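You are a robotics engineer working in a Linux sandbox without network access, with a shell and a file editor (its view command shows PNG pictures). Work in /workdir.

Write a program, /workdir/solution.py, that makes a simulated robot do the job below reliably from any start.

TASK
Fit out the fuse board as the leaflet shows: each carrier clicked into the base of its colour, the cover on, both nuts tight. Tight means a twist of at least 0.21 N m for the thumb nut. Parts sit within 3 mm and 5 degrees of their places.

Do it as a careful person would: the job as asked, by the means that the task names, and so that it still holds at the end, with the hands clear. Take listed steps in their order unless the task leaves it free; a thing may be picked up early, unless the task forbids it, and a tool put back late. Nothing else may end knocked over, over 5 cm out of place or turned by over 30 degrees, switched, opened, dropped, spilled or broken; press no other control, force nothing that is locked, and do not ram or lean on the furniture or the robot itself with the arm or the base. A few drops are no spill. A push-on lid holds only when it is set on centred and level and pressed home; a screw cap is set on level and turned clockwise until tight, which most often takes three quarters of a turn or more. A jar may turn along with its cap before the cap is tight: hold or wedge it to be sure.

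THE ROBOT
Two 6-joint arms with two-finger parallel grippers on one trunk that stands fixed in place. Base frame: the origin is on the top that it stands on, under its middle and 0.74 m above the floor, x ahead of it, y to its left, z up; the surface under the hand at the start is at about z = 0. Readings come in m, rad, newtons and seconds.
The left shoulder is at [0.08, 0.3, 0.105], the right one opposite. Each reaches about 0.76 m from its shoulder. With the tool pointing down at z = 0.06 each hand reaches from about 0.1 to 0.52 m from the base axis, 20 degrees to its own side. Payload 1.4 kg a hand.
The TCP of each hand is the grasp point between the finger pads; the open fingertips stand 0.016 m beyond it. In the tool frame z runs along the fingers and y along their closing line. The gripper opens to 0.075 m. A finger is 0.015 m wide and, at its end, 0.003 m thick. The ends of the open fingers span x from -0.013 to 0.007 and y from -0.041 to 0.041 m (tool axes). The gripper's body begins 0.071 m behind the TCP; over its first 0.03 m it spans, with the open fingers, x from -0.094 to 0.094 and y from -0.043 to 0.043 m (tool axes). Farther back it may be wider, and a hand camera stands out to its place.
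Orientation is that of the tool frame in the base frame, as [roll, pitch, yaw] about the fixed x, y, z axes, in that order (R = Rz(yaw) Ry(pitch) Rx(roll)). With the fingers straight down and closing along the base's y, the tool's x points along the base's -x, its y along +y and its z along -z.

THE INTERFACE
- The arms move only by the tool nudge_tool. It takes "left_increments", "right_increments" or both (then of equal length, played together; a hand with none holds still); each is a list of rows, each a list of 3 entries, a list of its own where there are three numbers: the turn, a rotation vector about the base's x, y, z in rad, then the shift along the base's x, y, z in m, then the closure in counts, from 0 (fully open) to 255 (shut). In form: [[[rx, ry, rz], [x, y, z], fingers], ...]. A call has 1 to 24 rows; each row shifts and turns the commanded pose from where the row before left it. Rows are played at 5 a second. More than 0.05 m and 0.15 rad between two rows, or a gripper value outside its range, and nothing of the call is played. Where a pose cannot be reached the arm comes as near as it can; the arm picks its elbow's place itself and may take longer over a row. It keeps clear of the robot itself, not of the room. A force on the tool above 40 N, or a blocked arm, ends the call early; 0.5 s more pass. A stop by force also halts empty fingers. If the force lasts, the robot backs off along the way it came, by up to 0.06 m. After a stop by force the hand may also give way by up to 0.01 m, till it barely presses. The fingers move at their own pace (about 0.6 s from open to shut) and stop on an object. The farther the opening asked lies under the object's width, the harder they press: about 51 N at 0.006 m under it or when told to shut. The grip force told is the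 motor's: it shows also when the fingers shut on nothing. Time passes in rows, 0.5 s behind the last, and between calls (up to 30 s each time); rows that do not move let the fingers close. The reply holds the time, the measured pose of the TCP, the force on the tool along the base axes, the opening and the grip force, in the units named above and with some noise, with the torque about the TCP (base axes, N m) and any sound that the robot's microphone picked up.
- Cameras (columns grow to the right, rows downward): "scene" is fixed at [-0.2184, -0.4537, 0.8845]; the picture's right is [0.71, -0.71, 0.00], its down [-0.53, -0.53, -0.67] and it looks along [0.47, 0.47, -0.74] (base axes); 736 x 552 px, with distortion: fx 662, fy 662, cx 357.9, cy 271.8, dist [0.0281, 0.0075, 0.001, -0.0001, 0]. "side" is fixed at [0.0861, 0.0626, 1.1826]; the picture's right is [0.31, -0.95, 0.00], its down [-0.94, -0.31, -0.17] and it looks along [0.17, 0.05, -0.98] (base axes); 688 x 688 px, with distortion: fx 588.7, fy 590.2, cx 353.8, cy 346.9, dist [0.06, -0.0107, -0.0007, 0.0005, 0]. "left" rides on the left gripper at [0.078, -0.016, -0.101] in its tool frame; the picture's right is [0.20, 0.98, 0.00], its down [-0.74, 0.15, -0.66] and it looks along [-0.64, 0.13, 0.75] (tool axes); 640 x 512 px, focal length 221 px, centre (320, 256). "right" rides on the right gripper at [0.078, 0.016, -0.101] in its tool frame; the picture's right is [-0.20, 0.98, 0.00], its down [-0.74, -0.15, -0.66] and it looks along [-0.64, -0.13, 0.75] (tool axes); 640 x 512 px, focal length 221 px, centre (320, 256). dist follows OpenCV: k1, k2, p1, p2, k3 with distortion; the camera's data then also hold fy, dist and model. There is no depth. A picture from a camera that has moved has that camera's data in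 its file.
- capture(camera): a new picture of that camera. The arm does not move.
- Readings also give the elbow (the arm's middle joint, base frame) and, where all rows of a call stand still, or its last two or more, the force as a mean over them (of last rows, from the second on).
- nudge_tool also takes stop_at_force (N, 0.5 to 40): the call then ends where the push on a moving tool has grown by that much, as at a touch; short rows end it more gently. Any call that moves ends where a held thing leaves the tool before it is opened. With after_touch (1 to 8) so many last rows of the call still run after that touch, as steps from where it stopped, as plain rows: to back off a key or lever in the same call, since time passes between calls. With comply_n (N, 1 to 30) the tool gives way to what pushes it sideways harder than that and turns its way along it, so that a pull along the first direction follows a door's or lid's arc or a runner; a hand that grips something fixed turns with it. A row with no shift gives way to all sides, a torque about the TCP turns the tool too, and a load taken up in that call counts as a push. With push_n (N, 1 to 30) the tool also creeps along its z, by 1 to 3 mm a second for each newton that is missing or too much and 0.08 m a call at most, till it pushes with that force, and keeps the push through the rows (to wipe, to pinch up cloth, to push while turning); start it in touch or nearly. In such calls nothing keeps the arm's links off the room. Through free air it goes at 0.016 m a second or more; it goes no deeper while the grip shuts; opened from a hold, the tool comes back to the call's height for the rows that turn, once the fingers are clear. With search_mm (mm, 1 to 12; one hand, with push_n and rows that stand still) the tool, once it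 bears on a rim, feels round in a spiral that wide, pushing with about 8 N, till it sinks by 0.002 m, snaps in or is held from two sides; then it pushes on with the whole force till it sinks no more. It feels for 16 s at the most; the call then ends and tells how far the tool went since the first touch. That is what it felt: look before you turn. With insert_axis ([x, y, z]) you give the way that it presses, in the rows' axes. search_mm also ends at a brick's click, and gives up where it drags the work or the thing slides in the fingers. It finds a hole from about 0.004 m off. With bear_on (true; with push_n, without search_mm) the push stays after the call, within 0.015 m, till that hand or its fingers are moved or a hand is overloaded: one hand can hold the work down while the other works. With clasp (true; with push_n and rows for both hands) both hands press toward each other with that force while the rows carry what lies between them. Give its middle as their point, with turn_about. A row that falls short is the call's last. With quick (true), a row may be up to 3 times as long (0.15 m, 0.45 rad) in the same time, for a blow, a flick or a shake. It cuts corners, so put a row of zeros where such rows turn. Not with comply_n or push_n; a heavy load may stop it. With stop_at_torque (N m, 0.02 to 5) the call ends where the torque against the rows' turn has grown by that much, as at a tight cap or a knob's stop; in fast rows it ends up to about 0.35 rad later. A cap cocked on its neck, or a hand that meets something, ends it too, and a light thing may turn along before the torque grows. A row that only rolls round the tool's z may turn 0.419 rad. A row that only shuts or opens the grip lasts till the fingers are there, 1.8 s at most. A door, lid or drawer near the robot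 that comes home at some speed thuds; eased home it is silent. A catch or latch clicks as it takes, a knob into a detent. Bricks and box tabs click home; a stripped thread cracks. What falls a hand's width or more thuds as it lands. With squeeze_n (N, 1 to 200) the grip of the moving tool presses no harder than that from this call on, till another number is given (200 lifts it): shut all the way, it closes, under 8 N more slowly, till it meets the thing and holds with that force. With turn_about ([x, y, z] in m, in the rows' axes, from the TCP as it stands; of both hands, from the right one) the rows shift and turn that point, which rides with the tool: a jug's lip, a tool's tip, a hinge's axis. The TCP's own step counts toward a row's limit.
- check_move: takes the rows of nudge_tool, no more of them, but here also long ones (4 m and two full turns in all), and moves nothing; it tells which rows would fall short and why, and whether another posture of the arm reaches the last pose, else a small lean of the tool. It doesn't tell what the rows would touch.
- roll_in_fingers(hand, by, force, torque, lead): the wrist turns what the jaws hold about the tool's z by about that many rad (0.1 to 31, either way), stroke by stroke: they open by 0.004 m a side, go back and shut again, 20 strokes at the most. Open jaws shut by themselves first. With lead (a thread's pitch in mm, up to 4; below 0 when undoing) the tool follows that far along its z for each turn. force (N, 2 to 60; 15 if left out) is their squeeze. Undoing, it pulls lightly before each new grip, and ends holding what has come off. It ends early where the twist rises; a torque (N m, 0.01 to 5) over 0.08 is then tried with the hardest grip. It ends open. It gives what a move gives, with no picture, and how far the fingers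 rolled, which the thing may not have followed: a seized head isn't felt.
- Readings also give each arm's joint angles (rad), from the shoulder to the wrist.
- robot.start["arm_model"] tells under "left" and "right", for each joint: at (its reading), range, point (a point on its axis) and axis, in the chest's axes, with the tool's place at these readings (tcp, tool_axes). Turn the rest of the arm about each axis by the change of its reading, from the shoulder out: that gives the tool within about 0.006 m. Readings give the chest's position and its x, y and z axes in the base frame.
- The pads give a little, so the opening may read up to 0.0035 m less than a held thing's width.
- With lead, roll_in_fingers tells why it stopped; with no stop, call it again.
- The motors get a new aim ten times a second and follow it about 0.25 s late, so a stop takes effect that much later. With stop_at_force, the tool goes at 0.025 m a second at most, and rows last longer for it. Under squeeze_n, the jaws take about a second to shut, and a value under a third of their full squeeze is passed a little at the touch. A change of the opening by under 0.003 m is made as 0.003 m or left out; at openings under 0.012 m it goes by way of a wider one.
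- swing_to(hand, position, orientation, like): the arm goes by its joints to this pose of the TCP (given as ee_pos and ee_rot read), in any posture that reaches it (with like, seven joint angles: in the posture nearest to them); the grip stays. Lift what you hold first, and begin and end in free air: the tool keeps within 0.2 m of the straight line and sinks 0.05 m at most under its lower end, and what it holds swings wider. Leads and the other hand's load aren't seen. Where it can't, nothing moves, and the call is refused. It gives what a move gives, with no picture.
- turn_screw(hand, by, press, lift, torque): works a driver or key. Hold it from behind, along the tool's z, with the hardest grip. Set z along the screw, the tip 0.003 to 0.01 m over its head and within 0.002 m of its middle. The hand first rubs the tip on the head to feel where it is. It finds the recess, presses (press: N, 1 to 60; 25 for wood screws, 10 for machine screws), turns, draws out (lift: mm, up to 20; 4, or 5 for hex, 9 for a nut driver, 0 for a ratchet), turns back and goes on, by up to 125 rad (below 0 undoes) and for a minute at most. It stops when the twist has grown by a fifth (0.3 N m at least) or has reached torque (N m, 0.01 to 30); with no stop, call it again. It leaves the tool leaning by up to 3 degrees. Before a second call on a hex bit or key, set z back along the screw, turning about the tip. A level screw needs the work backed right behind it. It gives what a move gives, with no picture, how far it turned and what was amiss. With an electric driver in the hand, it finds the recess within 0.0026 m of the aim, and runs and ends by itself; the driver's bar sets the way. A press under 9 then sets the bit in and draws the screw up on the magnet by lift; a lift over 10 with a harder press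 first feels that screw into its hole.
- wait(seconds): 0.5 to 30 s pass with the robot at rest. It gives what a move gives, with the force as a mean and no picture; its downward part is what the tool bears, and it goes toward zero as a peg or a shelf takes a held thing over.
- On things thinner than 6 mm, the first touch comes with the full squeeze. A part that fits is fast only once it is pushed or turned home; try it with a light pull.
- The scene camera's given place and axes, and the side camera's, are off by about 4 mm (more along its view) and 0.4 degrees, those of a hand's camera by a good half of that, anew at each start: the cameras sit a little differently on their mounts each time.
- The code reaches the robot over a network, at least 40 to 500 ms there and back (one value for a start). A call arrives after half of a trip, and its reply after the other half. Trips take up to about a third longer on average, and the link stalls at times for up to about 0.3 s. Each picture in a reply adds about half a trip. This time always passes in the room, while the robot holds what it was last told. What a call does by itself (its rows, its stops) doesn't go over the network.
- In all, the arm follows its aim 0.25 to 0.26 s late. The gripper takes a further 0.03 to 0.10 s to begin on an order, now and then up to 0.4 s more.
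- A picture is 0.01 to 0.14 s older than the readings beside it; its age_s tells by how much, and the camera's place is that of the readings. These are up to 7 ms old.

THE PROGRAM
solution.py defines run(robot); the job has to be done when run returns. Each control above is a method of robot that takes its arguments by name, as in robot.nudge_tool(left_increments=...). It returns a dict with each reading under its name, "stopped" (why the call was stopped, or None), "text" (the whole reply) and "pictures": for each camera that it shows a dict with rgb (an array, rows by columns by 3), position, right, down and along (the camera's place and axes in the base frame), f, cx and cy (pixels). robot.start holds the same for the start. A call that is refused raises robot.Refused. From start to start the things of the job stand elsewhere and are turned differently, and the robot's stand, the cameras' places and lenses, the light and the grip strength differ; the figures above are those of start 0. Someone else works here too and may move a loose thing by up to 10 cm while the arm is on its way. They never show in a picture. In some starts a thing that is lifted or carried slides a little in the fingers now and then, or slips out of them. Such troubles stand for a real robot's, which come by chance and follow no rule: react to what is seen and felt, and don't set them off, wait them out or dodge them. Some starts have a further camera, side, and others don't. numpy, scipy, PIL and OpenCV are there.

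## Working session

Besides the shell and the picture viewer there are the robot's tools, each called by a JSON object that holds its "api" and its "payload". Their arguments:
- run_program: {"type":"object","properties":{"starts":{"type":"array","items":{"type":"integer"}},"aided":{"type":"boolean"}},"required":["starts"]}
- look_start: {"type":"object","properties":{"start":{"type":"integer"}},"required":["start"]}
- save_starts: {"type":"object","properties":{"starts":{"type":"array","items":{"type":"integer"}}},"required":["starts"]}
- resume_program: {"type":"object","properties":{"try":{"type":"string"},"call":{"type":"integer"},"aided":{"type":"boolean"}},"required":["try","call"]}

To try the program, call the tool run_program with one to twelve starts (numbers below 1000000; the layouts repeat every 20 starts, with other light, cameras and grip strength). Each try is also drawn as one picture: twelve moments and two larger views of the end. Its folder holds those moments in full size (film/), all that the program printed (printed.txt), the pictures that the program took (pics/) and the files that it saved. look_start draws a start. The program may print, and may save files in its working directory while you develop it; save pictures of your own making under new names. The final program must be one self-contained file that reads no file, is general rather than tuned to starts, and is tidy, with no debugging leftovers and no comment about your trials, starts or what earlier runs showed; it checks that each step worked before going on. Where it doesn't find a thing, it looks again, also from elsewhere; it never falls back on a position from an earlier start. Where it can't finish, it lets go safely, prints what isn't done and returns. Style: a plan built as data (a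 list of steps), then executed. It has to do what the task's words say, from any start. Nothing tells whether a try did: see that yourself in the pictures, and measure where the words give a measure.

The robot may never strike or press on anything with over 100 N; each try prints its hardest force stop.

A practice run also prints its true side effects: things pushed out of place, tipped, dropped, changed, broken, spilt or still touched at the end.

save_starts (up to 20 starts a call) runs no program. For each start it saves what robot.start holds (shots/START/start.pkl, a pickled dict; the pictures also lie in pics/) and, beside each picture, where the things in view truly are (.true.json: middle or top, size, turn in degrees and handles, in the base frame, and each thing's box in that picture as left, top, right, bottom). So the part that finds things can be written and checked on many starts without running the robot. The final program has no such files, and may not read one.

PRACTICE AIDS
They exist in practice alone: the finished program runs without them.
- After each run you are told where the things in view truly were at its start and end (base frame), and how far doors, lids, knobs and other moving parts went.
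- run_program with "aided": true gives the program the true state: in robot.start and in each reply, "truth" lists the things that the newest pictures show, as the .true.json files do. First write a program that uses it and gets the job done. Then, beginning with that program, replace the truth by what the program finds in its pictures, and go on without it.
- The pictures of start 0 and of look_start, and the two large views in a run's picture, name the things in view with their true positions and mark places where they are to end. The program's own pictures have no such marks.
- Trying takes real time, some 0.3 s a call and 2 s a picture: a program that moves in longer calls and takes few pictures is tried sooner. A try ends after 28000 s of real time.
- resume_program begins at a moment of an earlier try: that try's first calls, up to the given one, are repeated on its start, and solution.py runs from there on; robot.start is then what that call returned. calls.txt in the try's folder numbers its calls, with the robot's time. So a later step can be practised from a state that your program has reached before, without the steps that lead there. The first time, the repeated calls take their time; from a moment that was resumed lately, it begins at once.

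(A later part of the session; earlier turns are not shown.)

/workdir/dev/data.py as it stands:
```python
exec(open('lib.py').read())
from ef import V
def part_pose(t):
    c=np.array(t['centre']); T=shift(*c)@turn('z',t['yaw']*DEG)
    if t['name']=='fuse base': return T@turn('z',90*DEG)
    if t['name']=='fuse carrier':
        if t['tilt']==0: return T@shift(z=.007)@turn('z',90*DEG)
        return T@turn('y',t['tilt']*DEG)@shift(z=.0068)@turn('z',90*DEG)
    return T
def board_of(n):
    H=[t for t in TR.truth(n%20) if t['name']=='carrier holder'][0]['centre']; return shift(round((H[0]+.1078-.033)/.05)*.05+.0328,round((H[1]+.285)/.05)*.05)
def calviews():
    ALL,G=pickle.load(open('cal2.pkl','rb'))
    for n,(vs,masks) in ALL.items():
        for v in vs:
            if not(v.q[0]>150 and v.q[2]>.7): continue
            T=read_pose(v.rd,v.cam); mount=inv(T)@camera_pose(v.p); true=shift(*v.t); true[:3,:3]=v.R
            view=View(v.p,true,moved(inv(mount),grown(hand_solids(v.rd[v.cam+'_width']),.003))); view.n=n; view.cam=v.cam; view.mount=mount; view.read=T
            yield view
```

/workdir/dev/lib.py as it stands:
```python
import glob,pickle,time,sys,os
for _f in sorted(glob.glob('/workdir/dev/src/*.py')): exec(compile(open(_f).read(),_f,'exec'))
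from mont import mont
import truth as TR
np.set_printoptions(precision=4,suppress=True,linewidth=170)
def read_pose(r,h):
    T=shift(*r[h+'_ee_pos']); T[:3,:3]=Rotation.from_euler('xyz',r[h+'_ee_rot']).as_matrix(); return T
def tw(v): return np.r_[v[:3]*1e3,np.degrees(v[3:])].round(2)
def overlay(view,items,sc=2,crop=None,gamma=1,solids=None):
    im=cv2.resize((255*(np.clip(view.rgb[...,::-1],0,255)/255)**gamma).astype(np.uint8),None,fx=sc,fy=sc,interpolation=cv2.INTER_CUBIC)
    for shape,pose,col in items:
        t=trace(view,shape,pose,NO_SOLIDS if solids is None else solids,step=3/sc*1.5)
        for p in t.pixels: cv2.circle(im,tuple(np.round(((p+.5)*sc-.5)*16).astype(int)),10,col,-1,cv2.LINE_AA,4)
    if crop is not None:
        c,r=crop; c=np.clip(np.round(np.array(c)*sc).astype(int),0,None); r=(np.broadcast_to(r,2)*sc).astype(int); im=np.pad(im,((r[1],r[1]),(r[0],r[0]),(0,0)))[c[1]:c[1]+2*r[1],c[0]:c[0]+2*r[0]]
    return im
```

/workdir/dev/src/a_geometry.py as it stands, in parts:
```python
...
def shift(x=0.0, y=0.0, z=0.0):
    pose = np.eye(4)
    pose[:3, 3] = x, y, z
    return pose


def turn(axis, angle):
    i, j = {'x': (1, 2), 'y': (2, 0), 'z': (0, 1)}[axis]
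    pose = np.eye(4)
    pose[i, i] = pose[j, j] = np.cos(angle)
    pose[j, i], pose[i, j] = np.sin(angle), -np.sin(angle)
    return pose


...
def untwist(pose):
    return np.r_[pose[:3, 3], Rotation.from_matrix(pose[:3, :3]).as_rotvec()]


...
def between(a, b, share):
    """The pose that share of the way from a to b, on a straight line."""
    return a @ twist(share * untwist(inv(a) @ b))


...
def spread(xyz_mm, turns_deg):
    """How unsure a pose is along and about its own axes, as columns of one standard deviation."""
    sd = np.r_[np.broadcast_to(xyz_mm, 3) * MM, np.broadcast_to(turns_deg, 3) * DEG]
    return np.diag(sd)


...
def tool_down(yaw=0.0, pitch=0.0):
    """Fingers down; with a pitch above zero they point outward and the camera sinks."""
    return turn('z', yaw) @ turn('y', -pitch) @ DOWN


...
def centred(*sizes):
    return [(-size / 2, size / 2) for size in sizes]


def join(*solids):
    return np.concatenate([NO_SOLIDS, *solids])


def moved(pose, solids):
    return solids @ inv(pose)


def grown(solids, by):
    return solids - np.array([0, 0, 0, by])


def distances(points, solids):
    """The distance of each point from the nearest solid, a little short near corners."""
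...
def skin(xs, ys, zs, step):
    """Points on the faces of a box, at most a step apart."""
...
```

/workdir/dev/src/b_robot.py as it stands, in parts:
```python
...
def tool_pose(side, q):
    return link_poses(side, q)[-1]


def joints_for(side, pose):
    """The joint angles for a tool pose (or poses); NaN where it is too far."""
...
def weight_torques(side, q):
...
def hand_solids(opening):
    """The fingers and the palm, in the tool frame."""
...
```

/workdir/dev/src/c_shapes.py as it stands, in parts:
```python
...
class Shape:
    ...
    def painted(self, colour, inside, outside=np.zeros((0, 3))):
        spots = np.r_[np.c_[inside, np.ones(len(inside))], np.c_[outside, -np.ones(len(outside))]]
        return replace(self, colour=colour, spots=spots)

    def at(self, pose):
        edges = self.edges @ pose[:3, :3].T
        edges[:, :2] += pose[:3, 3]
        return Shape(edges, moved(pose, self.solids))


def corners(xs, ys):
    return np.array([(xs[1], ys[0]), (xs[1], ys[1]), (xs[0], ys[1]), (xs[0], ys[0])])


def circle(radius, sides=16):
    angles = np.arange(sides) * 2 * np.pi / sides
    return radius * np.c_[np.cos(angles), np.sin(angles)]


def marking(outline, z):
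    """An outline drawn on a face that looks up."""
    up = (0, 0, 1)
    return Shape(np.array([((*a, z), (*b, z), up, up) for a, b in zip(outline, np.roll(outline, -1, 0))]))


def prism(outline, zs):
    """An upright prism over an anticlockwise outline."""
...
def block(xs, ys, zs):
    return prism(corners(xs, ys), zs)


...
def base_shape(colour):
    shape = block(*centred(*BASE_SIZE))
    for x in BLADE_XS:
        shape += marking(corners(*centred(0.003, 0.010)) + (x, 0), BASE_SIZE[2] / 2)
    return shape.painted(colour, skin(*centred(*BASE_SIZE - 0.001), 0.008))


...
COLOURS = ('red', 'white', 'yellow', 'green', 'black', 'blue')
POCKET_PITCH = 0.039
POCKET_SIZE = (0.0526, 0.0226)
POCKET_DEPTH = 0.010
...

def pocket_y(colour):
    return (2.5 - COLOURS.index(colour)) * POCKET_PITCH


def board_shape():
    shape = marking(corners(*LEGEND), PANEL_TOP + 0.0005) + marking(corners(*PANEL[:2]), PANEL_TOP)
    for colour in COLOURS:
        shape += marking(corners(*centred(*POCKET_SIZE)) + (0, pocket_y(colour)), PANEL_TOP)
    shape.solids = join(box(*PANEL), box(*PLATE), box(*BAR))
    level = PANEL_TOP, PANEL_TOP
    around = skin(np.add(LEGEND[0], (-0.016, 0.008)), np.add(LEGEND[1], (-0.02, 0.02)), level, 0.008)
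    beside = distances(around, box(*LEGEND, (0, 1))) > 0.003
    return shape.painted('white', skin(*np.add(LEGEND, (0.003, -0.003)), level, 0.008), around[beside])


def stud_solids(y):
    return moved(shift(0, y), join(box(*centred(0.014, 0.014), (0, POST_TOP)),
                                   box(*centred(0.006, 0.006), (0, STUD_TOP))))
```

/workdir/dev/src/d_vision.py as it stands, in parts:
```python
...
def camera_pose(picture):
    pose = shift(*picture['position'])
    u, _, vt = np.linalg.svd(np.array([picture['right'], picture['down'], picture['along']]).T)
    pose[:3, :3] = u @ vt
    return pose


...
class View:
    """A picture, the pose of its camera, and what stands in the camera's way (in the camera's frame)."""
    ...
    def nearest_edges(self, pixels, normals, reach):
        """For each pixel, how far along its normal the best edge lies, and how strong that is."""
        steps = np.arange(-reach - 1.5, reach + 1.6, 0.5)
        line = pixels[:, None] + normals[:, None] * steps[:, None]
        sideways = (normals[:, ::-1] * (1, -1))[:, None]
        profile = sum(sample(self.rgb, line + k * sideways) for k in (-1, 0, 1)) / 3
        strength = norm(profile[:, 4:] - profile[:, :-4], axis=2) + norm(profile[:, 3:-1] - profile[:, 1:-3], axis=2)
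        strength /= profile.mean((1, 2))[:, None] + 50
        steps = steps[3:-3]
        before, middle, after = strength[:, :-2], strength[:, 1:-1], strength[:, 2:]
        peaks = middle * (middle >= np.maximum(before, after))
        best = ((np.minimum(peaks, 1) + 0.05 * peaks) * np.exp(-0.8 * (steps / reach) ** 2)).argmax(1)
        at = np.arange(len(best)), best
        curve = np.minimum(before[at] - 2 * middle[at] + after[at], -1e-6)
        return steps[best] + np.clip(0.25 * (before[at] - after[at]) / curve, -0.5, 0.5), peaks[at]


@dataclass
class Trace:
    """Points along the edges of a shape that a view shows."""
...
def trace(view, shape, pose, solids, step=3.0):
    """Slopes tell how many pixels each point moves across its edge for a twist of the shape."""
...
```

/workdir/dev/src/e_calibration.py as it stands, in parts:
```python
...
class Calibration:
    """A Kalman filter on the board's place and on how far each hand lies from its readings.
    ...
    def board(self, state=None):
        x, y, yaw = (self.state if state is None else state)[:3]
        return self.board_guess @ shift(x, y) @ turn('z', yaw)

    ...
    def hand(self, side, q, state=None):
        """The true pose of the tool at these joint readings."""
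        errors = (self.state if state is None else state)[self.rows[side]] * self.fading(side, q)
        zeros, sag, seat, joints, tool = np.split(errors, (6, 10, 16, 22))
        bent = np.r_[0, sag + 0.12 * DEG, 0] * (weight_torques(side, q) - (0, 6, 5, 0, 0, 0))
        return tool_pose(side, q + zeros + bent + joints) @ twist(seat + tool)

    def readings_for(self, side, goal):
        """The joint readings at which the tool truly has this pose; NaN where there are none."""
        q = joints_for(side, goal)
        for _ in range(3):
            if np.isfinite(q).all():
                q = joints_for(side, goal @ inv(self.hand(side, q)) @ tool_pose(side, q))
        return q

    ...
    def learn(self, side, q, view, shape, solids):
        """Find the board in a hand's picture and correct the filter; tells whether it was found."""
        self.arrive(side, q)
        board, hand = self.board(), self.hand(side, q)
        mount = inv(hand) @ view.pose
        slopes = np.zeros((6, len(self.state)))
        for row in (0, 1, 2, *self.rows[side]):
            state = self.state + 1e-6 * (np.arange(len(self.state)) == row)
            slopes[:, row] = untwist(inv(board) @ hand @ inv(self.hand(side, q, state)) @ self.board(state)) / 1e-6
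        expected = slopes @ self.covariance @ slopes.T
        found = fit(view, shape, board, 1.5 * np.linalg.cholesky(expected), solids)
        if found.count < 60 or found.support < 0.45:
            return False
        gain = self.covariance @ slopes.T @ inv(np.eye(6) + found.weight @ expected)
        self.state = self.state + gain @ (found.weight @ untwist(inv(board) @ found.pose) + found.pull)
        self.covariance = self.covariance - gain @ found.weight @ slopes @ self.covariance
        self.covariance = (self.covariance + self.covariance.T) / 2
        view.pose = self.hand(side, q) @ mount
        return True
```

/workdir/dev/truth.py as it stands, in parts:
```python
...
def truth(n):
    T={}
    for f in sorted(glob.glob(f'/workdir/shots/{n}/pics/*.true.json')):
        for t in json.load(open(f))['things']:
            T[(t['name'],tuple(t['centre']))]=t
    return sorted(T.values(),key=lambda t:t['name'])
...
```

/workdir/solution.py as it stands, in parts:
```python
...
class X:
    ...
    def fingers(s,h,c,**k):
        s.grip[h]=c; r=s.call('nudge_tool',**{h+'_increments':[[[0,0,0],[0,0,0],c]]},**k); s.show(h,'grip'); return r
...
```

View /workdir/dev/c.png

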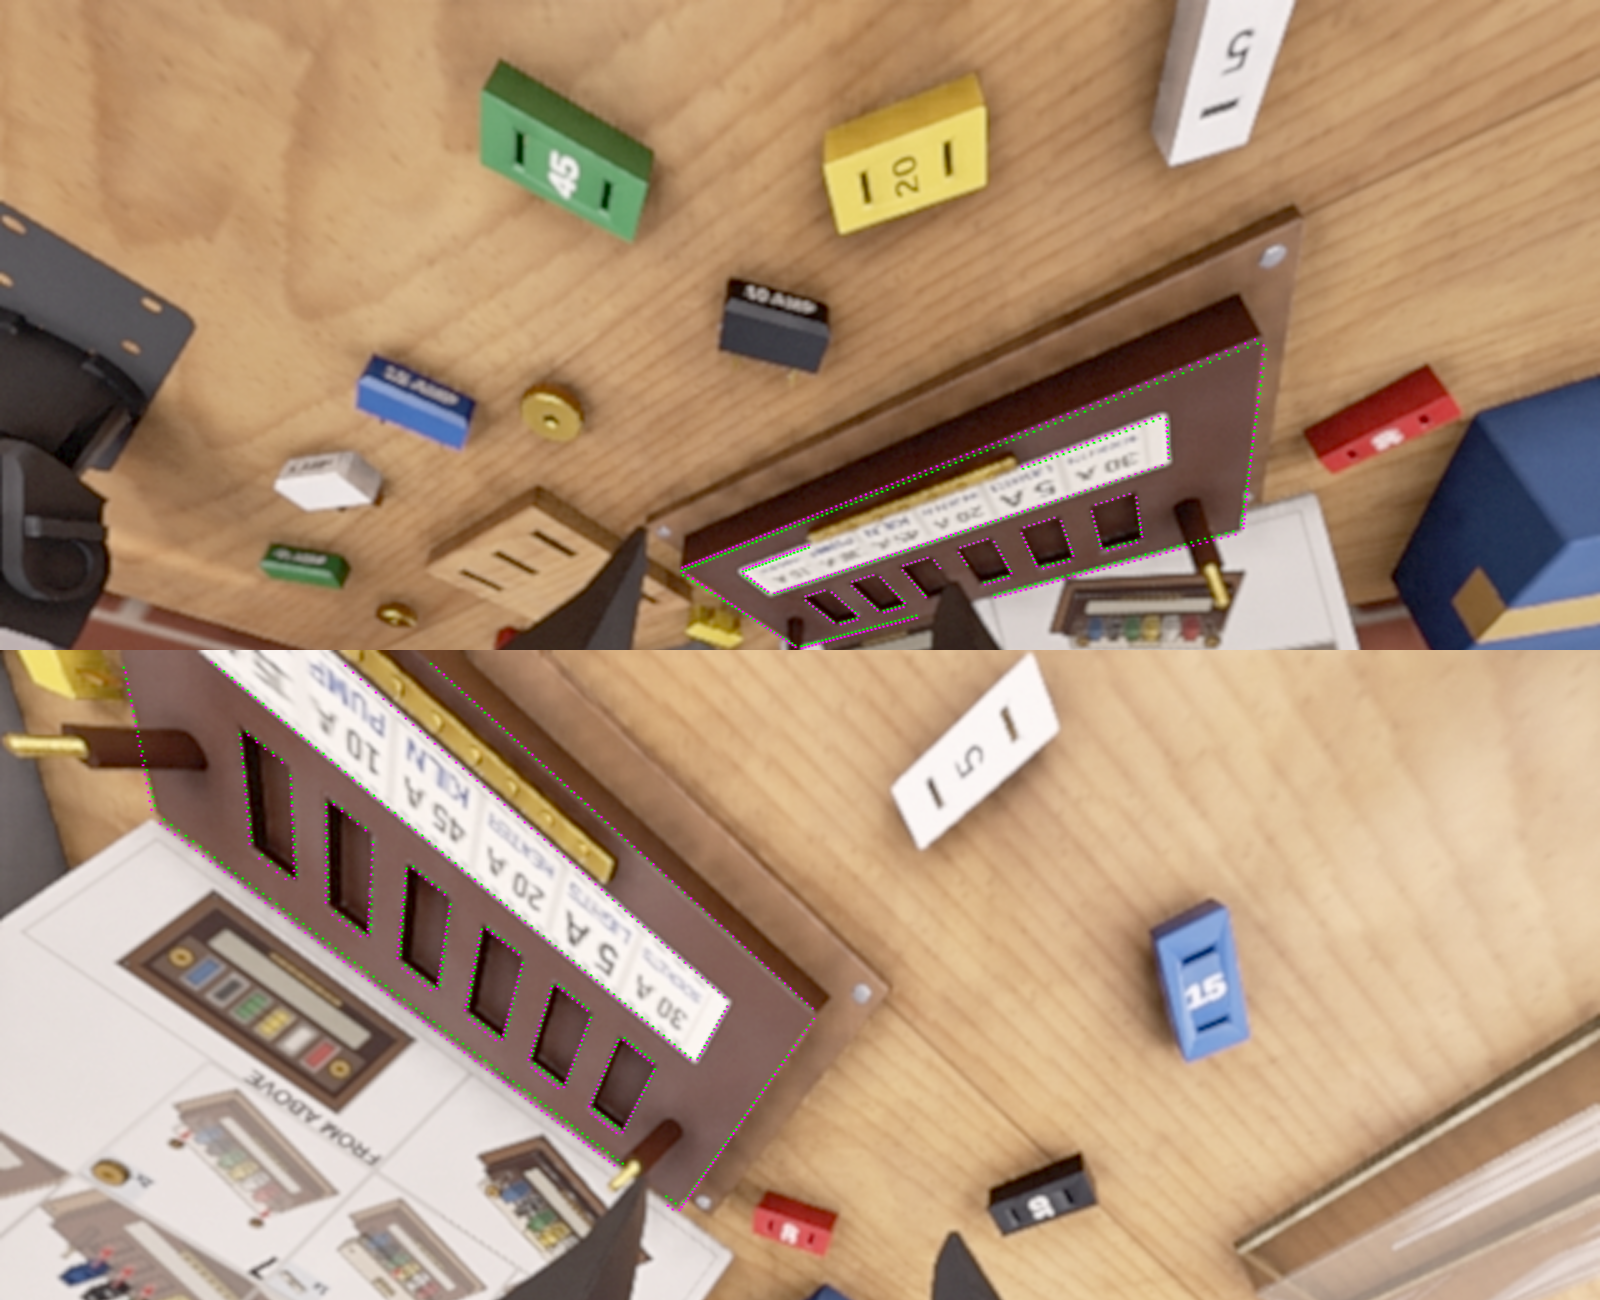

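```bash
cd /workdir/dev; cat >> data.py <<'EOF'
def fitp(items,fn,g,keys,reaches=(4,3,2,1.5,1.5)):
    """items: (view,pose,solids); fn(g)->Shape"""
    g=dict(g)
    for reach in reaches:
        S=fn(g); dS=[]
        for k in keys: h=dict(g); h[k]+=1e-5; dS.append((fn(h).edges-S.edges)[:,:2]/1e-5)
        dS=np.array(dS); J=[];r=[];w=[];E=[]
        for v,pose,solids in items:
            t=trace(v,S,pose,solids)
            if len(t.points)<5: continue
            off,st=v.nearest_edges(t.pixels,t.normals,reach); a,b=S.edges[t.edge,0],S.edges[t.edge,1]; u=norm(t.points-a,axis=1)/norm(b-a,axis=1)
            dP=dS[:,t.edge,0]*(1-u)[:,None]+dS[:,t.edge,1]*u[:,None]
            J.append(np.einsum('knj,nj->nk',dP,t.slopes[:,:3])); r.append(off); w.append(np.clip(st/.3,0,1)**2); E.append(t.edge)
        J=np.vstack(J);r=np.concatenate(r);w=np.concatenate(w);E=np.concatenate(E);x=np.zeros(len(keys))
        for i in range(5):
            ww=w/(1+((r-J@x)/(.35*reach))**2)**1.5; x=np.linalg.solve((J.T*ww)@J+np.eye(len(keys))/.003**2,(J.T*ww)@r)
        for k,d in zip(keys,x): g[k]+=d
    res=r-J@x
    print({k:round(float(g[k])*1e3,2) for k in keys},'med res',np.median(np.abs(res)).round(2),'n',len(r))
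    return g,(E,res,w)
EOF
cat > t_geo.py <<'EOF'
exec(open('data.py').read())
vs=[v for i,v in enumerate(calviews()) if i%2==0]
Bs={0:shift(.4830,.0499),4:shift(.4327,.05),16:shift(.5326,-.0499)}
def fn(g):
    s=marking(corners((g['lx0'],g['lx1']),(-g['ly'],g['ly'])),g['lz'])
    s+=block((g['px0'],g['px1']),(-g['py'],g['py']),(g['qz'],g['pz']))
    s+=block((g['qx0'],g['qx1']),(-g['qy'],g['qy']),(0,g['qz']))
    for c in range(6): s+=marking(corners(*centred(g['pl'],g['pw']))+(g['pxx'],(c-2.5)*g['pitch']),g['pz'])
    for y in(1,-1): s+=prism(circle(g['r1'],12),(g['pz'],g['z1'])).at(shift(g['sx'],y*g['sy']))+prism(circle(g['r2'],12),(g['z1'],g['z2'])).at(shift(g['sx'],y*g['sy']))
    s+=block((g['bx0'],g['bx1']),(-g['by'],g['by']),(g['pz'],g['bz']))
    return s
g=dict(lx0=-.0797,lx1=-.0427,ly=.125,lz=.042,px0=-.1026,px1=.0479,py=.16,pz=.0416,qx0=-.122,qx1=.062,qy=.179,qz=.012,pl=.0526,pw=.0226,pxx=0,pitch=.039,r1=.007,r2=.003,z1=.0865,z2=.107,sx=0.0005,sy=.132,bx0=-.095,bx1=-.083,by=.06,bz=.05)
g,(E,res,w)=fitp([(v,Bs[v.n],NO_SOLIDS) for v in vs],fn,g,list(g))
S=fn(g)
for e in range(len(S.edges)):
    m=E==e
    if m.sum()>300: print(e,(S.edges[e,:2]*1e3).round().astype(int).ravel(),m.sum(),'w %.2f med %.2f abs %.2f'%(w[m].mean(),np.median(res[m]),np.median(np.abs(res[m]))))
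EOF
python t_geo.py
```

```text
{'lx0': -79.85, 'lx1': -42.81, 'ly': 125.3, 'lz': 42.0, 'px0': -102.22, 'px1': 47.96, 'py': 159.63, 'pz': 40.92, 'qx0': -122.18, 'qx1': 66.44, 'qy': 179.39, 'qz': 11.57, 'pl': 51.7, 'pw': 22.65, 'pxx': 0.07, 'pitch': 38.95, 'r1': 6.72, 'r2': 2.84, 'z1': 84.92, 'z2': 106.11, 'sx': 0.71, 'sy': 131.93, 'bx0': -94.92, 'bx1': -83.61, 'by': 59.41, 'bz': 47.99} med res 0.26 n 74815
0 [ -43 -125   42  -43  125   42] 4783 w 1.00 med 0.05 abs 0.19
1 [-43 125  42 -80 125  42] 555 w 0.99 med 0.01 abs 0.23
2 [ -80  125   42  -80 -125   42] 3694 w 1.00 med 0.04 abs 0.15
3 [ -80 -125   42  -43 -125   42] 592 w 1.00 med 0.13 abs 0.18
5 [  48 -160   41   48  160   41] 5088 w 0.96 med -0.02 abs 0.17
7 [  48  160   12 -102  160   12] 678 w 0.90 med -0.14 abs 0.19
8 [  48  160   41 -102  160   41] 1964 w 0.93 med 0.04 abs 0.25
10 [-102  160   12 -102 -160   12] 5168 w 0.97 med -0.29 abs 0.33
11 [-102  160   41 -102 -160   41] 5614 w 0.98 med 0.13 abs 0.19
12 [-102  160   12 -102  160   41] 301 w 0.92 med 0.06 abs 0.24
13 [-102 -160   12   48 -160   12] 759 w 0.93 med 0.05 abs 0.36
14 [-102 -160   41   48 -160   41] 2068 w 0.94 med 0.11 abs 0.32
15 [-102 -160   12 -102 -160   41] 331 w 0.92 med 0.06 abs 0.25
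17 [  66 -179   12   66  179   12] 435 w 0.92 med -0.03 abs 0.23
19 [  66  179    0 -122  179    0] 679 w 0.98 med -0.07 abs 0.25
20 [  66  179   12 -122  179   12] 1502 w 0.90 med 0.08 abs 0.38
22 [-122  179    0 -122 -179    0] 5041 w 0.92 med -0.34 abs 0.40
23 [-122  179   12 -122 -179   12] 5733 w 0.94 med 0.33 abs 0.42
25 [-122 -179    0   66 -179    0] 796 w 0.98 med -0.13 abs 0.37
26 [-122 -179   12   66 -179   12] 1666 w 0.95 med 0.06 abs 0.37
28 [  26 -109   41   26  -86   41] 319 w 1.00 med -0.06 abs 0.28
29 [ 26 -86  41 -26 -86  41] 776 w 1.00 med -0.07 abs 0.22
30 [ -26  -86   41  -26 -109   41] 365 w 1.00 med -0.03 abs 0.17
31 [ -26 -109   41   26 -109   41] 734 w 0.99 med 0.01 abs 0.20
32 [ 26 -70  41  26 -47  41] 349 w 1.00 med -0.07 abs 0.25
33 [ 26 -47  41 -26 -47  41] 793 w 1.00 med -0.08 abs 0.17
34 [-26 -47  41 -26 -70  41] 381 w 1.00 med -0.04 abs 0.17
35 [-26 -70  41  26 -70  41] 764 w 1.00 med -0.01 abs 0.15
36 [ 26 -31  41  26  -8  41] 390 w 1.00 med -0.08 abs 0.25
37 [ 26  -8  41 -26  -8  41] 848 w 1.00 med -0.00 abs 0.19
38 [-26  -8  41 -26 -31  41] 417 w 0.99 med -0.01 abs 0.17
39 [-26 -31  41  26 -31  41] 828 w 1.00 med -0.06 abs 0.16
40 [26  8 41 26 31 41] 384 w 1.00 med -0.09 abs 0.32
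41 [ 26  31  41 -26  31  41] 799 w 1.00 med -0.10 abs 0.19
42 [-26  31  41 -26   8  41] 413 w 1.00 med -0.03 abs 0.18
43 [-26   8  41  26   8  41] 854 w 1.00 med -0.02 abs 0.16
44 [26 47 41 26 70 41] 348 w 1.00 med -0.12 abs 0.30
45 [ 26  70  41 -26  70  41] 780 w 1.00 med -0.07 abs 0.15
46 [-26  70  41 -26  47  41] 389 w 1.00 med -0.04 abs 0.17
47 [-26  47  41  26  47  41] 796 w 0.99 med -0.05 abs 0.17
48 [ 26  86  41  26 109  41] 306 w 1.00 med -0.13 abs 0.32
49 [ 26 109  41 -26 109  41] 697 w 1.00 med -0.01 abs 0.14
50 [-26 109  41 -26  86  41] 342 w 1.00 med -0.04 abs 0.18
51 [-26  86  41  26  86  41] 728 w 0.99 med -0.02 abs 0.18
197 [-84 -59  48 -84  59  48] 2359 w 0.89 med -0.17 abs 0.70
202 [-95  59  41 -95 -59  41] 2219 w 0.71 med -0.30 abs 0.47
203 [-95  59  48 -95 -59  48] 2311 w 1.00 med 0.02 abs 0.19
```

```bash
cd /workdir/dev; cat > t_geo2.py <<'EOF'
exec(open('t_geo.py').read().split('g,(E,res,w)')[0])
g.update(qx1=.0672,pz=.041,bz=.048,z1=.085,z2=.106)
base=[v.rgb.copy() for v in vs]
for gam in (1,1.5,2.2):
    for v,b in zip(vs,base): v.rgb=(255*(b/255)**gam*(1.3 if gam>1 else 1)).astype(np.float32)
    h=dict(g); P=[Bs[v.n] for v in vs]
    for it in range(2):
        h,_=fitp([(v,p,NO_SOLIDS) for v,p in zip(vs,P)],fn,h,list(g),(2.5,1.5))
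        if it==0:
            S=fn(h); P=[fit(v,S,p,spread(.7,.15),search=False).pose for v,p in zip(vs,P)]
EOF
python t_geo2.py
```

```text
{'lx0': -79.85, 'lx1': -42.81, 'ly': 125.3, 'lz': 42.0, 'px0': -102.21, 'px1': 47.96, 'py': 159.63, 'pz': 40.92, 'qx0': -122.17, 'qx1': 66.53, 'qy': 179.38, 'qz': 11.57, 'pl': 51.71, 'pw': 22.65, 'pxx': 0.07, 'pitch': 38.95, 'r1': 6.73, 'r2': 2.83, 'z1': 84.82, 'z2': 106.12, 'sx': 0.71, 'sy': 131.93, 'bx0': -94.91, 'bx1': -83.56, 'by': 59.57, 'bz': 47.97} med res 0.26 n 74912
{'lx0': -79.82, 'lx1': -42.82, 'ly': 125.33, 'lz': 42.0, 'px0': -102.14, 'px1': 47.98, 'py': 159.67, 'pz': 40.82, 'qx0': -122.13, 'qx1': 66.43, 'qy': 179.46, 'qz': 11.52, 'pl': 51.68, 'pw': 22.66, 'pxx': 0.12, 'pitch': 38.97, 'r1': 6.71, 'r2': 2.84, 'z1': 84.8, 'z2': 106.09, 'sx': 0.71, 'sy': 131.92, 'bx0': -94.84, 'bx1': -83.6, 'by': 59.51, 'bz': 47.85} med res 0.23 n 74921
{'lx0': -79.7, 'lx1': -42.92, 'ly': 125.17, 'lz': 41.95, 'px0': -102.25, 'px1': 47.94, 'py': 159.64, 'pz': 41.03, 'qx0': -122.18, 'qx1': 66.61, 'qy': 179.39, 'qz': 11.57, 'pl': 52.01, 'pw': 22.88, 'pxx': 0.04, 'pitch': 38.95, 'r1': 6.86, 'r2': 2.83, 'z1': 84.9, 'z2': 106.14, 'sx': 0.71, 'sy': 131.93, 'bx0': -94.94, 'bx1': -83.54, 'by': 59.56, 'bz': 48.15} med res 0.24 n 75053
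{'lx0': -79.72, 'lx1': -42.96, 'ly': 125.21, 'lz': 41.99, 'px0': -102.17, 'px1': 47.96, 'py': 159.67, 'pz': 40.94, 'qx0': -122.13, 'qx1': 66.55, 'qy': 179.46, 'qz': 11.49, 'pl': 52.03, 'pw': 22.88, 'pxx': 0.09, 'pitch': 38.97, 'r1': 6.84, 'r2': 2.82, 'z1': 84.88, 'z2': 106.07, 'sx': 0.71, 'sy': 131.91, 'bx0': -94.92, 'bx1': -83.6, 'by': 59.53, 'bz': 48.12} med res 0.21 n 74976
{'lx0': -79.58, 'lx1': -43.04, 'ly': 125.04, 'lz': 41.91, 'px0': -102.27, 'px1': 47.98, 'py': 159.65, 'pz': 41.12, 'qx0': -122.18, 'qx1': 66.75, 'qy': 179.42, 'qz': 11.53, 'pl': 52.25, 'pw': 23.13, 'pxx': -0.01, 'pitch': 38.95, 'r1': 6.98, 'r2': 2.8, 'z1': 85.01, 'z2': 106.17, 'sx': 0.7, 'sy': 131.96, 'bx0': -94.95, 'bx1': -83.53, 'by': 59.48, 'bz': 48.29} med res 0.23 n 75181
{'lx0': -79.64, 'lx1': -43.1, 'ly': 125.1, 'lz': 42.01, 'px0': -102.2, 'px1': 48.04, 'py': 159.68, 'pz': 41.05, 'qx0': -122.13, 'qx1': 66.65, 'qy': 179.48, 'qz': 11.45, 'pl': 52.23, 'pw': 23.13, 'pxx': 0.02, 'pitch': 38.97, 'r1': 6.96, 'r2': 2.81, 'z1': 85.02, 'z2': 106.1, 'sx': 0.71, 'sy': 131.94, 'bx0': -94.99, 'bx1': -83.57, 'by': 59.47, 'bz': 48.34} med res 0.2 n 75087
```

```bash
cd /workdir/dev; python - <<'EOF'
p='src/d_vision.py'; s=open(p).read()
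a=s.index('        strength = norm(profile[:, 4:]'); b=s.index('@dataclass\nclass Trace')
s=s[:a]+'''        strength, sharpness = (norm(values[:, 4:] - values[:, :-4], axis=2) + norm(values[:, 3:-1] - values[:, 1:-3], axis=2)
                               for values in (profile, profile ** 2))
        strength /= profile.mean((1, 2))[:, None] + 50
        steps, rows = steps[3:-3], np.arange(len(pixels))
        peaks = strength[:, 1:-1] * (strength[:, 1:-1] >= np.maximum(strength[:, :-2], strength[:, 2:]))
        best = ((np.minimum(peaks, 1) + 0.05 * peaks) * np.exp(-0.8 * (steps / reach) ** 2)).argmax(1)
        # Bright sides bleed into dark ones; in squared values, which go as the light, they do not.
        exact = (sharpness[:, 1:-1] * (abs(steps - steps[best, None]) < 0.6)).argmax(1)
        before, middle, after = (sharpness[rows, exact + k] for k in range(3))
        curve = np.minimum(before - 2 * middle + after, -1e-6)
        return steps[exact] + np.clip(0.25 * (before - after) / curve, -0.4, 0.4), peaks[rows, best]


'''+s[b:]
open(p,'w').write(s)
p='src/c_shapes.py'; s=open(p).read()
a=s.index('POCKET_SIZE ='); b=s.index('def pocket_y')
s=s[:a]+'''POCKET_SIZE = (0.0523, 0.0231)
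POCKET_DEPTH = 0.010
PANEL_TOP = 0.041
PANEL = (-0.1022, 0.048), (-0.1597, 0.1597), (0.0115, PANEL_TOP)
PLATE = (-0.1221, 0.0667), (-0.1795, 0.1795), (0, 0.0115)
LEGEND = (-0.0796, -0.0431), (-0.1251, 0.1251)
BAR = (-0.095, -0.0835), (-0.0595, 0.0595), (PANEL_TOP, 0.0483)
STUDS = shift(0.0007, 0.132), shift(0.0007, -0.132)
POST_TOP = 0.085
STUD_TOP = 0.106


'''+s[b:]
a=s.index('def board_shape')
s=s[:a]+'''def board_shape():
    shape = marking(corners(*LEGEND), PANEL_TOP + 0.001) + block(*PANEL) + block(*PLATE)
    shape.solids = join(shape.solids, box(*BAR))
    for colour in COLOURS:
        shape += marking(corners(*centred(*POCKET_SIZE)) + (0, pocket_y(colour)), PANEL_TOP)
    for stud in STUDS:
        shape += (prism(circle(0.007), (PANEL_TOP, POST_TOP)) + prism(circle(0.0028), (POST_TOP, STUD_TOP))).at(stud)
    level = PANEL_TOP, PANEL_TOP
    around = skin(np.add(LEGEND[0], (-0.016, 0.008)), np.add(LEGEND[1], (-0.02, 0.02)), level, 0.008)
    beside = distances(around, box(*LEGEND, (0, 1))) > 0.003
    return shape.painted('white', skin(*np.add(LEGEND, (0.003, -0.003)), level, 0.008), around[beside])

'''
open(p,'w').write(s)
EOF
python t_cal2.py; sed -i 's/found.count < 60 or found.support < 0.45/found.count < 150 or found.support < 0.6/' src/e_calibration.py; python t_cal.py | grep -v '^ *\['
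```

```text
172 10
[[ 25.     0.98  10.51   2.68  25.     0.96   0.     0.  ]
 [482.     0.84  11.59   2.41 481.     0.88   0.95   0.95]
 [200.     0.6   34.71   7.33 184.     0.9    0.59   0.91]
 [316.     0.6   25.92   5.12 303.     0.93   0.99   0.99]
 [273.     0.55  32.55   5.04 263.     0.87   0.56   0.44]
 [ 88.     0.54  18.79   2.55  64.     0.75   0.     0.  ]
 [130.     0.49  53.11   1.51 122.     0.68   0.     0.  ]
 [326.     0.37  30.22   9.51 337.     0.87   0.88   1.  ]
 [187.     0.34  63.78  16.74  57.     0.79  -0.8    0.  ]
 [355.     0.24  45.01  15.19 209.     0.83   0.51   1.  ]]
[[ 45.     0.75   0.2    0.03  45.     0.76  -0.    -0.  ]
 [332.2    0.8    0.47   0.09 331.2    0.8    0.87   0.88]
 [459.     0.86   0.7    0.18 459.     0.86   0.94   0.94]
 [558.5    0.89   1.06   0.25 559.     0.89   0.97   0.97]
 [811.45   0.94   2.5    0.68 811.4    0.94   1.     1.  ]]
0 84 83.0 board [6.75 6.21 0.   0.   0.   0.74] 0.10658713181813557
 pred [0.87  1.13  1.115 0.21  0.2   0.17 ] [2.6655 2.348  2.594  0.598  0.6515 0.4135]
 post [0.4  0.36 0.44 0.1  0.12 0.07] [1.277 1.248 1.136 0.349 0.409 0.209] [1.68 1.78 1.86 0.56 0.55 0.31]
4 84 82.0 board [ 7.23 -3.78  0.    0.    0.   -0.42] 0.11381320688459608
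 pred [0.775 0.81  0.73  0.17  0.19  0.13 ] [4.0725 3.501  2.266  0.8525 1.0525 0.527 ]
 post [0.455 0.275 0.59  0.15  0.145 0.06 ] [1.609  1.678  1.58   0.489  0.5885 0.2   ] [5.74 2.94 2.62 1.31 2.95 0.24]
16 85 80.0 board [ 1.94 -0.41  0.    0.    0.   -0.23] 0.09637817806667752
 pred [0.77 0.91 1.15 0.19 0.17 0.13] [2.731 2.717 3.077 0.696 0.693 0.518]
 post [0.34  0.335 0.605 0.13  0.1   0.04 ] [1.001  1.0115 1.8425 0.322  0.281  0.1705] [2.1  1.96 2.23 0.47 0.66 0.23]
```

```bash
cd /workdir/dev; python - <<'EOF'
p='src/e_calibration.py'; s=open(p).read()
s=s.replace('''        found = fit(view, shape, board, 1.5 * np.linalg.cholesky(expected), solids)
        if found.count < 150 or found.support < 0.6:
            return False
''','''        for widened in (1.5, 1.0, 2.5):
            found = fit(view, shape, board, widened * np.linalg.cholesky(expected), solids)
            if found.count < 150:
                return False
            if found.support > 0.68:
                break
        else:
            return False
''')
open(p,'w').write(s)
EOF
cat > src/f_arm.py <<'EOF'

# ---------------------------------------------------------------------------- moving an arm

class Trouble(Exception):
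    """A step went wrong; it may be tried again."""


def read_pose(reply, name):
    pose = shift(*reply[f'{name}_ee_pos'])
    pose[:3, :3] = Rotation.from_euler('xyz', reply[f'{name}_ee_rot']).as_matrix()
    return pose


class Arm:
    """One arm. Goals are true poses; the aim is what the motors were last told, which friction keeps ahead."""
    FRICTION = np.array([0.27, 0.3, 0.6, 0.58, 0.52, 0.4]) * DEG
    FRICTION_PER_NM = np.array([0, 0.055, 0, 0, 0, 0]) * DEG

    def __init__(self, robot, name, calibration):
        self.robot, self.name, self.side, self.calibration = robot, name, SIDES[name], calibration
        self.reply = robot.start
        self.aim, self.aim_known = read_pose(self.reply, name), False
        self.mount = inv(self.aim) @ camera_pose(robot.start['pictures'][name])
        self.closure = 0
        self.friction_scale = np.ones(6)
        self.heard = ''

    @property
    def q(self):
        return joints_for(self.side, read_pose(self.reply, self.name))

    @property
    def pose(self):
        return self.calibration.hand(self.side, self.q)

    @property
    def opening(self):
        return self.reply[f'{self.name}_width']

    def call(self, control, **arguments):
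        self.reply = getattr(self.robot, control)(**arguments)
        self.heard += self.reply['text']
        return self.reply

    def find_aim(self):
        """After a stop the aim is only roughly known: set it anew, to where the hand is."""
        if not self.aim_known:
            try:
                here = read_pose(self.reply, self.name)
                self.call('swing_to', hand=self.name, position=list(self.reply[f'{self.name}_ee_pos']),
                          orientation=list(self.reply[f'{self.name}_ee_rot']),
                          like=list(self.reply[f'{self.name}_joint angles']))
                self.aim, self.aim_known = here, True
            except self.robot.Refused:
                pass

    def send(self, aims, **options):
        """Play these aims as rows; tells whether all of them were played."""
        rows, previous = [], self.aim
        for aim in aims:
            step = aim[:3, 3] - previous[:3, 3]
            spin = Rotation.from_matrix(aim[:3, :3] @ previous[:3, :3].T).as_rotvec()
            count = int(max(norm(step) / 0.048, norm(spin) / 0.145)) + 1
            rows += [[list(spin / count), list(step / count), self.closure]] * count
            previous = aim
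        for first in range(0, len(rows), 24):
            reply = self.call('nudge_tool', **{f'{self.name}_increments': rows[first:first + 24]}, **options)
            if reply['stopped'] or 'out of reach' in reply['text']:
                self.aim, self.aim_known = read_pose(reply, self.name), False
                return False
        self.aim = previous
        if 'push_n' in options or 'comply_n' in options:
            self.aim, self.aim_known = read_pose(self.reply, self.name), False
        return True

    def friction(self, q):
        return self.FRICTION + self.FRICTION_PER_NM * abs(weight_torques(self.side, q))

    def follow(self, path, **options):
        """Go through these joint readings, with each joint's aim ahead of it by its friction."""
        if not np.isfinite(path).all():
            raise Trouble('a pose is out of reach')
        start, friction = self.q, self.friction(path[-1])
        lead = np.nan_to_num(joints_for(self.side, self.aim) - start)
        aims, previous = [], start
        for q in path:
            way = np.where(abs(q - previous) > 0.02 * DEG, np.sign(q - previous), 0)
            lead = np.where(way == 0, lead, way * np.maximum(way * lead, self.friction_scale * friction))
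            lead = np.clip(lead, -2 * friction, 2 * friction)
            aims.append(tool_pose(self.side, np.clip(q + lead, LOWEST - 0.1, HIGHEST + 0.02)))
            previous = q
        return self.send(aims, **options)

    def go(self, goal, pace=0.02, **options):
        """Move the tool in a straight line, by so much a row at the most."""
        start = self.pose
        distance, angle = gap(start, goal)
        count = int(max(distance / pace, angle / (4 * pace))) + 1
        shares = np.arange(1, count + 1) / count
        return self.follow([self.calibration.readings_for(self.side, between(start, goal, share))
                            for share in shares], **options)

    def settle(self, goal, within=0.5 * MM, tries=4):
        for _ in range(tries):
            distance, angle = gap(self.pose, goal)
            if distance < within and angle < 10 * within:
                break
            if not self.go(goal, pace=0.008):
                raise Trouble('the hand met something')

    def grip(self, opening, force=None):
        """Open to this width or, with a force, close on what lies between the fingers."""
        self.closure = int(np.clip(round(255 * (1 - opening / FULL_OPENING)), 0, 255))
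        self.send([self.aim], squeeze_n=force or 200)

    def picture(self):
        picture = self.robot.capture(camera=self.name)['pictures'][self.name]
        return View(picture, self.pose @ self.mount, moved(inv(self.mount), grown(hand_solids(self.opening), 2 * MM)))

EOF
cat > devhead.py <<'EOF'

import pickle, time
def tw(v): return np.r_[v[:3]*1e3,np.degrees(v[3:])].round(2)
np.set_printoptions(precision=4,suppress=True,linewidth=200)
class Logged:
    def __init__(s,robot):
        s.r=robot; s.start=robot.start; s.Refused=robot.Refused; s.log=[('start',{},s.slim(robot.start))]; s.last=robot.start; s.n=0; s.truth=robot.start.get('truth')
    def slim(s,r): return {**r,'pictures':{c:{k:v for k,v in p.items() if k!='rgb'} for c,p in r.get('pictures',{}).items()}}
    def __getattr__(s,name):
        def call(**k):
            try: r=getattr(s.r,name)(**k)
            except s.Refused as e:
                s.log.append((name,k,{'refused':str(e)})); print('   REFUSED',name,str(e)[:200]); raise
            s.n+=1; s.log.append((name,k,s.slim(r)))
            if 'truth' in r: s.truth=r['truth']
            if 't' in r: s.last=r
            extra=[l for l in r['text'].split('\n') if l and not l.startswith(('left_','right_','chest','t:','left joints','right joints'))] if name!='capture' else []
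            if extra: print('   [%d %.0fs]'%(s.n,s.last['t']),' | '.join(extra)[:330])
            return r
        return call
    def save(s): pickle.dump(s.log,open('log.pkl','wb'))
def part_pose(t):
    c=np.array(t['centre']); T=shift(*c)@turn('z',t['yaw']*DEG)
    if t['name']=='fuse base': return T@turn('z',90*DEG)
    if t['name']=='fuse carrier':
        if t['tilt']<20: return T@shift(z=.007)@turn('z',90*DEG)
        return T@turn('y',t['tilt']*DEG)@shift(z=.0068)@turn('z',90*DEG)
    return T
EOF
cat > p2.py <<'EOF'
def near(rb,name,p):
    T=rb.truth['things'] if isinstance(rb.truth,dict) else rb.truth
    c=[t for t in T if t['name']==name]
    return min(c,key=lambda t:norm(np.array(t['centre'])-p)) if c else None
def jgo(a,goal):
    a.find_aim(); q1=a.calibration.readings_for(a.side,goal); q0=a.q; n=int(abs(q1-q0).max()/.1)+2
    a.follow([q0+(q1-q0)*k/n for k in range(1,n+1)])
def look(a,extra=None,solids=NO_SOLIDS):
    v=a.picture(); ok=a.calibration.learn(a.side,a.q,v,board_shape(),solids); return v,ok
def show(a,tag,goal=None):
    print(tag,'t',a.reply['t'],'err',None if goal is None else tw(untwist(inv(goal)@a.pose)),'F',a.reply[a.name+'_contact_force'],'w',a.opening,a.reply[a.name+'_gripper_force'])
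def say(rb,name,p):
    t=near(rb,name,p); print('   TRUE',t and (t['centre'],t['yaw'],t['tilt']))
def body(rb):
    cal=Calibration(); cal.board_guess=shift(.483,.05); L=Arm(rb,'left',cal); R=Arm(rb,'right',cal)
    jgo(R,shift(.25,-.45,.15)@tool_down(-.6,.2))
    for p,yaw,pitch in (((.40,.12,.15),-.4,.4),((.36,.05,.16),0,.3),((.33,.2,.12),-.7,0)):
        jgo(L,shift(*p)@tool_down(yaw,pitch)); print(look(L)[1],cal.board()[:2,3])
    for colour,c,yaw,off,mode in (('red',(.328,.2),-84,(0,0,0),'force'),('white',(.317,.031),16,(0,.002,0),'force'),('yellow',(.258,.14),25,(.002,.002,2),'search')):
        shape=base_shape(colour); P=shift(*c,.012)@turn('z',yaw*DEG); grasp=shift(z=.018)@tool_down(0,22*DEG)
        L.grip(.045); jgo(L,shift(z=.06)@P@grasp); L.go(shift(z=.03)@P@grasp); v,ok=look(L)
        f=fit(v,shape,P,spread((5,5,2),(1,1,5))); print(colour,'board',ok,'fit',tw(untwist(inv(P)@f.pose)),f.support,f.colour); P=f.pose
        for dz in(.015,0):
            g=shift(z=dz)@P@grasp; L.go(g,.008); show(L,' go',g)
            for i in range(3): L.go(g,.008); show(L,' again',g)
        L.grip(0,200); show(L,'gripped',g); held=inv(L.pose)@P
        L.go(shift(z=.08)@L.pose)
        seat=shift(0,pocket_y(colour),PANEL_TOP-POCKET_DEPTH+.012)@shift(*off[:2])@turn('z',off[2]*DEG)
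        jgo(L,cal.board()@shift(z=.04)@seat@inv(held))
        for dz in(.025,.016,.014):
            g=cal.board()@shift(z=dz)@seat@inv(held); L.settle(g); show(L,' hover',g)
            v,ok=look(L,solids=moved(L.pose@held,grown(shape.solids,.002)))
            f=fit(v,shape,L.pose@held,spread((2,1.5,2),(.5,3,.5))); print('  board',ok,'inhand',tw(untwist(inv(L.pose@held)@f.pose)),round(f.support,2),round(f.colour,2),f.count); held=inv(L.pose)@f.pose
            print('  vs seat',tw(untwist(inv(cal.board()@seat)@f.pose))); say(rb,'fuse base',f.pose[:3,3])
        g=cal.board()@shift(z=.012)@seat@inv(held); L.settle(g); show(L,' hover',g)
        if mode=='force':
            for f in (4,15):
                L.go(cal.board()@shift(z=-.01)@seat@inv(held),.003,stop_at_force=f); show(L,' down',cal.board()@seat@inv(held)); L.picture(); say(rb,'fuse base',f and P[:3,3]*0+(cal.board()@seat)[:3,3])
        else:
            L.send([L.aim]*3,push_n=15,search_mm=4,insert_axis=[0,0,-1]); show(L,' down',cal.board()@seat@inv(held)); L.picture(); say(rb,'fuse base',(cal.board()@seat)[:3,3])
        L.grip(.032); L.send([shift(z=.02*k)@L.aim for k in(1,2,3)]); L.picture(); say(rb,'fuse base',(cal.board()@seat)[:3,3])
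def run(robot):
    rb=Logged(robot)
    try: body(rb)
    finally: rb.save()
EOF
cat src/*.py devhead.py p2.py > ../solution.py
```

```text
(no output)
```

{"api": "run_program", "payload": {"starts": [0], "aided": true}}

```text
start 0: the program ran to its end; ended at 127 s after 130 calls; force stops 1, the hardest at 40 N; side effects: none; picture: runs/007_start0/film.png
truly, at the start (base frame, m): fuse base middle [0.328, 0.2, 0.012], turned -174.0 degrees; fuse base middle [0.317, 0.031, 0.012], turned 106.0 degrees; fuse base middle [0.258, 0.14, 0.012], turned 115.0 degrees; fuse base middle [0.465, 0.286, 0.012], turned 13.0 degrees; fuse base middle [0.227, 0.194, 0.012], turned 94.0 degrees; fuse base middle [0.263, 0.279, 0.012], turned 80.0 degrees; fuse cover middle [0.346, 0.507, 0.032], turned 164.0 degrees; fuse carrier middle [0.189, -0.115, 0.011], turned 2.0 degrees; fuse carrier middle [0.313, -0.052, 0.011], turned -38.0 degrees; fuse carrier middle [0.225, -0.043, 0.011], turned 3.0 degrees; fuse carrier middle [0.184, 0.104, 0.011], turned 55.0 degrees; fuse carrier middle [0.354, -0.403, 0.011], turned 87.0 degrees; fuse carrier middle [0.139, -0.042, 0.011], turned -41.0 degrees; thumb nut middle [0.191, -0.318, 0.008], turned 20.0 degrees; thumb nut middle [0.121, -0.183, 0.008], turned 101.0 degrees; carrier holder middle [0.375, -0.235, 0.01], turned -90.0 degrees
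truly, at the end (base frame, m): fuse base middle [0.48, 0.147, 0.049], turned -90.0 degrees; fuse base middle [0.48, 0.108, 0.049], turned 89.0 degrees; fuse base middle [0.483, 0.07, 0.044], turned 90.0 degrees; fuse base middle [0.465, 0.286, 0.012], turned 13.0 degrees; fuse base middle [0.227, 0.194, 0.012], turned 94.0 degrees; fuse base middle [0.263, 0.279, 0.012], turned 80.0 degrees; fuse cover middle [0.346, 0.507, 0.032], turned 164.0 degrees; fuse carrier middle [0.189, -0.115, 0.011], turned 2.0 degrees; fuse carrier middle [0.313, -0.052, 0.011], turned -38.0 degrees; fuse carrier middle [0.225, -0.043, 0.011], turned 3.0 degrees; fuse carrier middle [0.184, 0.104, 0.011], turned 55.0 degrees; fuse carrier middle [0.354, -0.403, 0.011], turned 87.0 degrees; fuse carrier middle [0.139, -0.042, 0.011], turned -41.0 degrees; thumb nut middle [0.191, -0.318, 0.008], turned 20.0 degrees; thumb nut middle [0.121, -0.183, 0.008], turned 101.0 degrees; leaflet middle [0.668, 0.072, 0.133], turned -91.0 degrees
.1 err [ 0.34 -0.64  0.83  0.18 -0.07  0.03] F [2.1, -1.4, 0.5] w 0.0451 0.0
   [104 99s] stops so far: 1, the hardest at 40 N
gripped t 99.0 err [ 0.6  -0.37  0.63  0.23 -0.07 -0.13] F [2.4, -2.4, -0.6] w 0.0212 51.0
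   [105 100s] stops so far: 1, the hardest at 40 N
   [106 103s] stops so far: 1, the hardest at 40 N
   [107 104s] stops so far: 1, the hardest at 40 N
   [108 105s] stops so far: 1, the hardest at 40 N
   [109 106s] stops so far: 1, the hardest at 40 N
   [110 107s] stops so far: 1, the hardest at 40 N
 hover t 106.8 err [-0.12  1.14  0.36 -0.15  0.04  0.14] F [-4.7, 2.8, -1.9] w 0.0212 51.1
  board True inhand [-1.46 -0.05  1.41 -0.57  0.32 -0.03] 0.88 0.98 105
  vs seat [-1.97  0.6  26.49 -0.43  0.26 -0.01]
   TRUE ([0.48, 0.072, 0.072], 92.0, 1)
   [112 108s] stops so far: 1, the hardest at 40 N
   [113 109s] stops so far: 1, the hardest at 40 N
   [114 110s] stops so far: 1, the hardest at 40 N
   [115 111s] stops so far: 1, the hardest at 40 N
 hover t 110.7 err [ 0.58  2.39  0.29 -0.47  0.2  -0.46] F [-0.7, 0.6, 0.5] w 0.0212 50.4
  board True inhand [-0.1  -0.12  0.07 -0.3   0.05 -0.24] 0.88 0.97 105
  vs seat [-0.09  2.51 15.71  0.02  0.23  0.23]
   TRUE ([0.482, 0.074, 0.061], 92.0, 1)
   [117 112s] stops so far: 1, the hardest at 40 N
   [118 112s] stops so far: 1, the hardest at 40 N
   [119 113s] stops so far: 1, the hardest at 40 N
   [120 114s] stops so far: 1, the hardest at 40 N
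 hover t 114.1 err [-1.2  -1.79  0.92  0.21 -0.06  0.  ] F [-5.2, 2.0, -1.0] w 0.0212 50.9
  board True inhand [-0.01 -0.11  0.06  0.06 -0.05 -0.28] 0.89 0.97 105
  vs seat [ 2.68  0.78 13.59  0.01 -0.13 -0.04]
   TRUE ([0.485, 0.072, 0.059], 92.0, 1)
   [122 115s] stops so far: 1, the hardest at 40 N
   [123 116s] stops so far: 1, the hardest at 40 N
   [124 117s] stops so far: 1, the hardest at 40 N
   [125 118s] stops so far: 1, the hardest at 40 N
 hover t 117.6 err [ 0.43  1.12  0.93 -0.05  0.1   0.15] F [1.9, -0.8, 0.7] w 0.0212 50.9
   [126 124s] the left tool went since the first touch: [-0.0007, 0.0002, -0.0067] | stops so far: 1, the hardest at 40 N | stopped in row 3 (left hand): it sank and bears again, or is held from two sides; the commanded pose is now the measured one
 down t 124.4 err [-0.69 -1.05 -1.54  0.71 -0.9   1.16] F [0.0, 0.0, -0.1] w 0.0212 51.5
   TRUE ([0.483, 0.07, 0.046], 91.0, 0)
   [128 125s] stops so far: 1, the hardest at 40 N
   [129 126s] stops so far: 1, the hardest at 40 N
   TRUE ([0.483, 0.07, 0.044], 90.0, 0)
```

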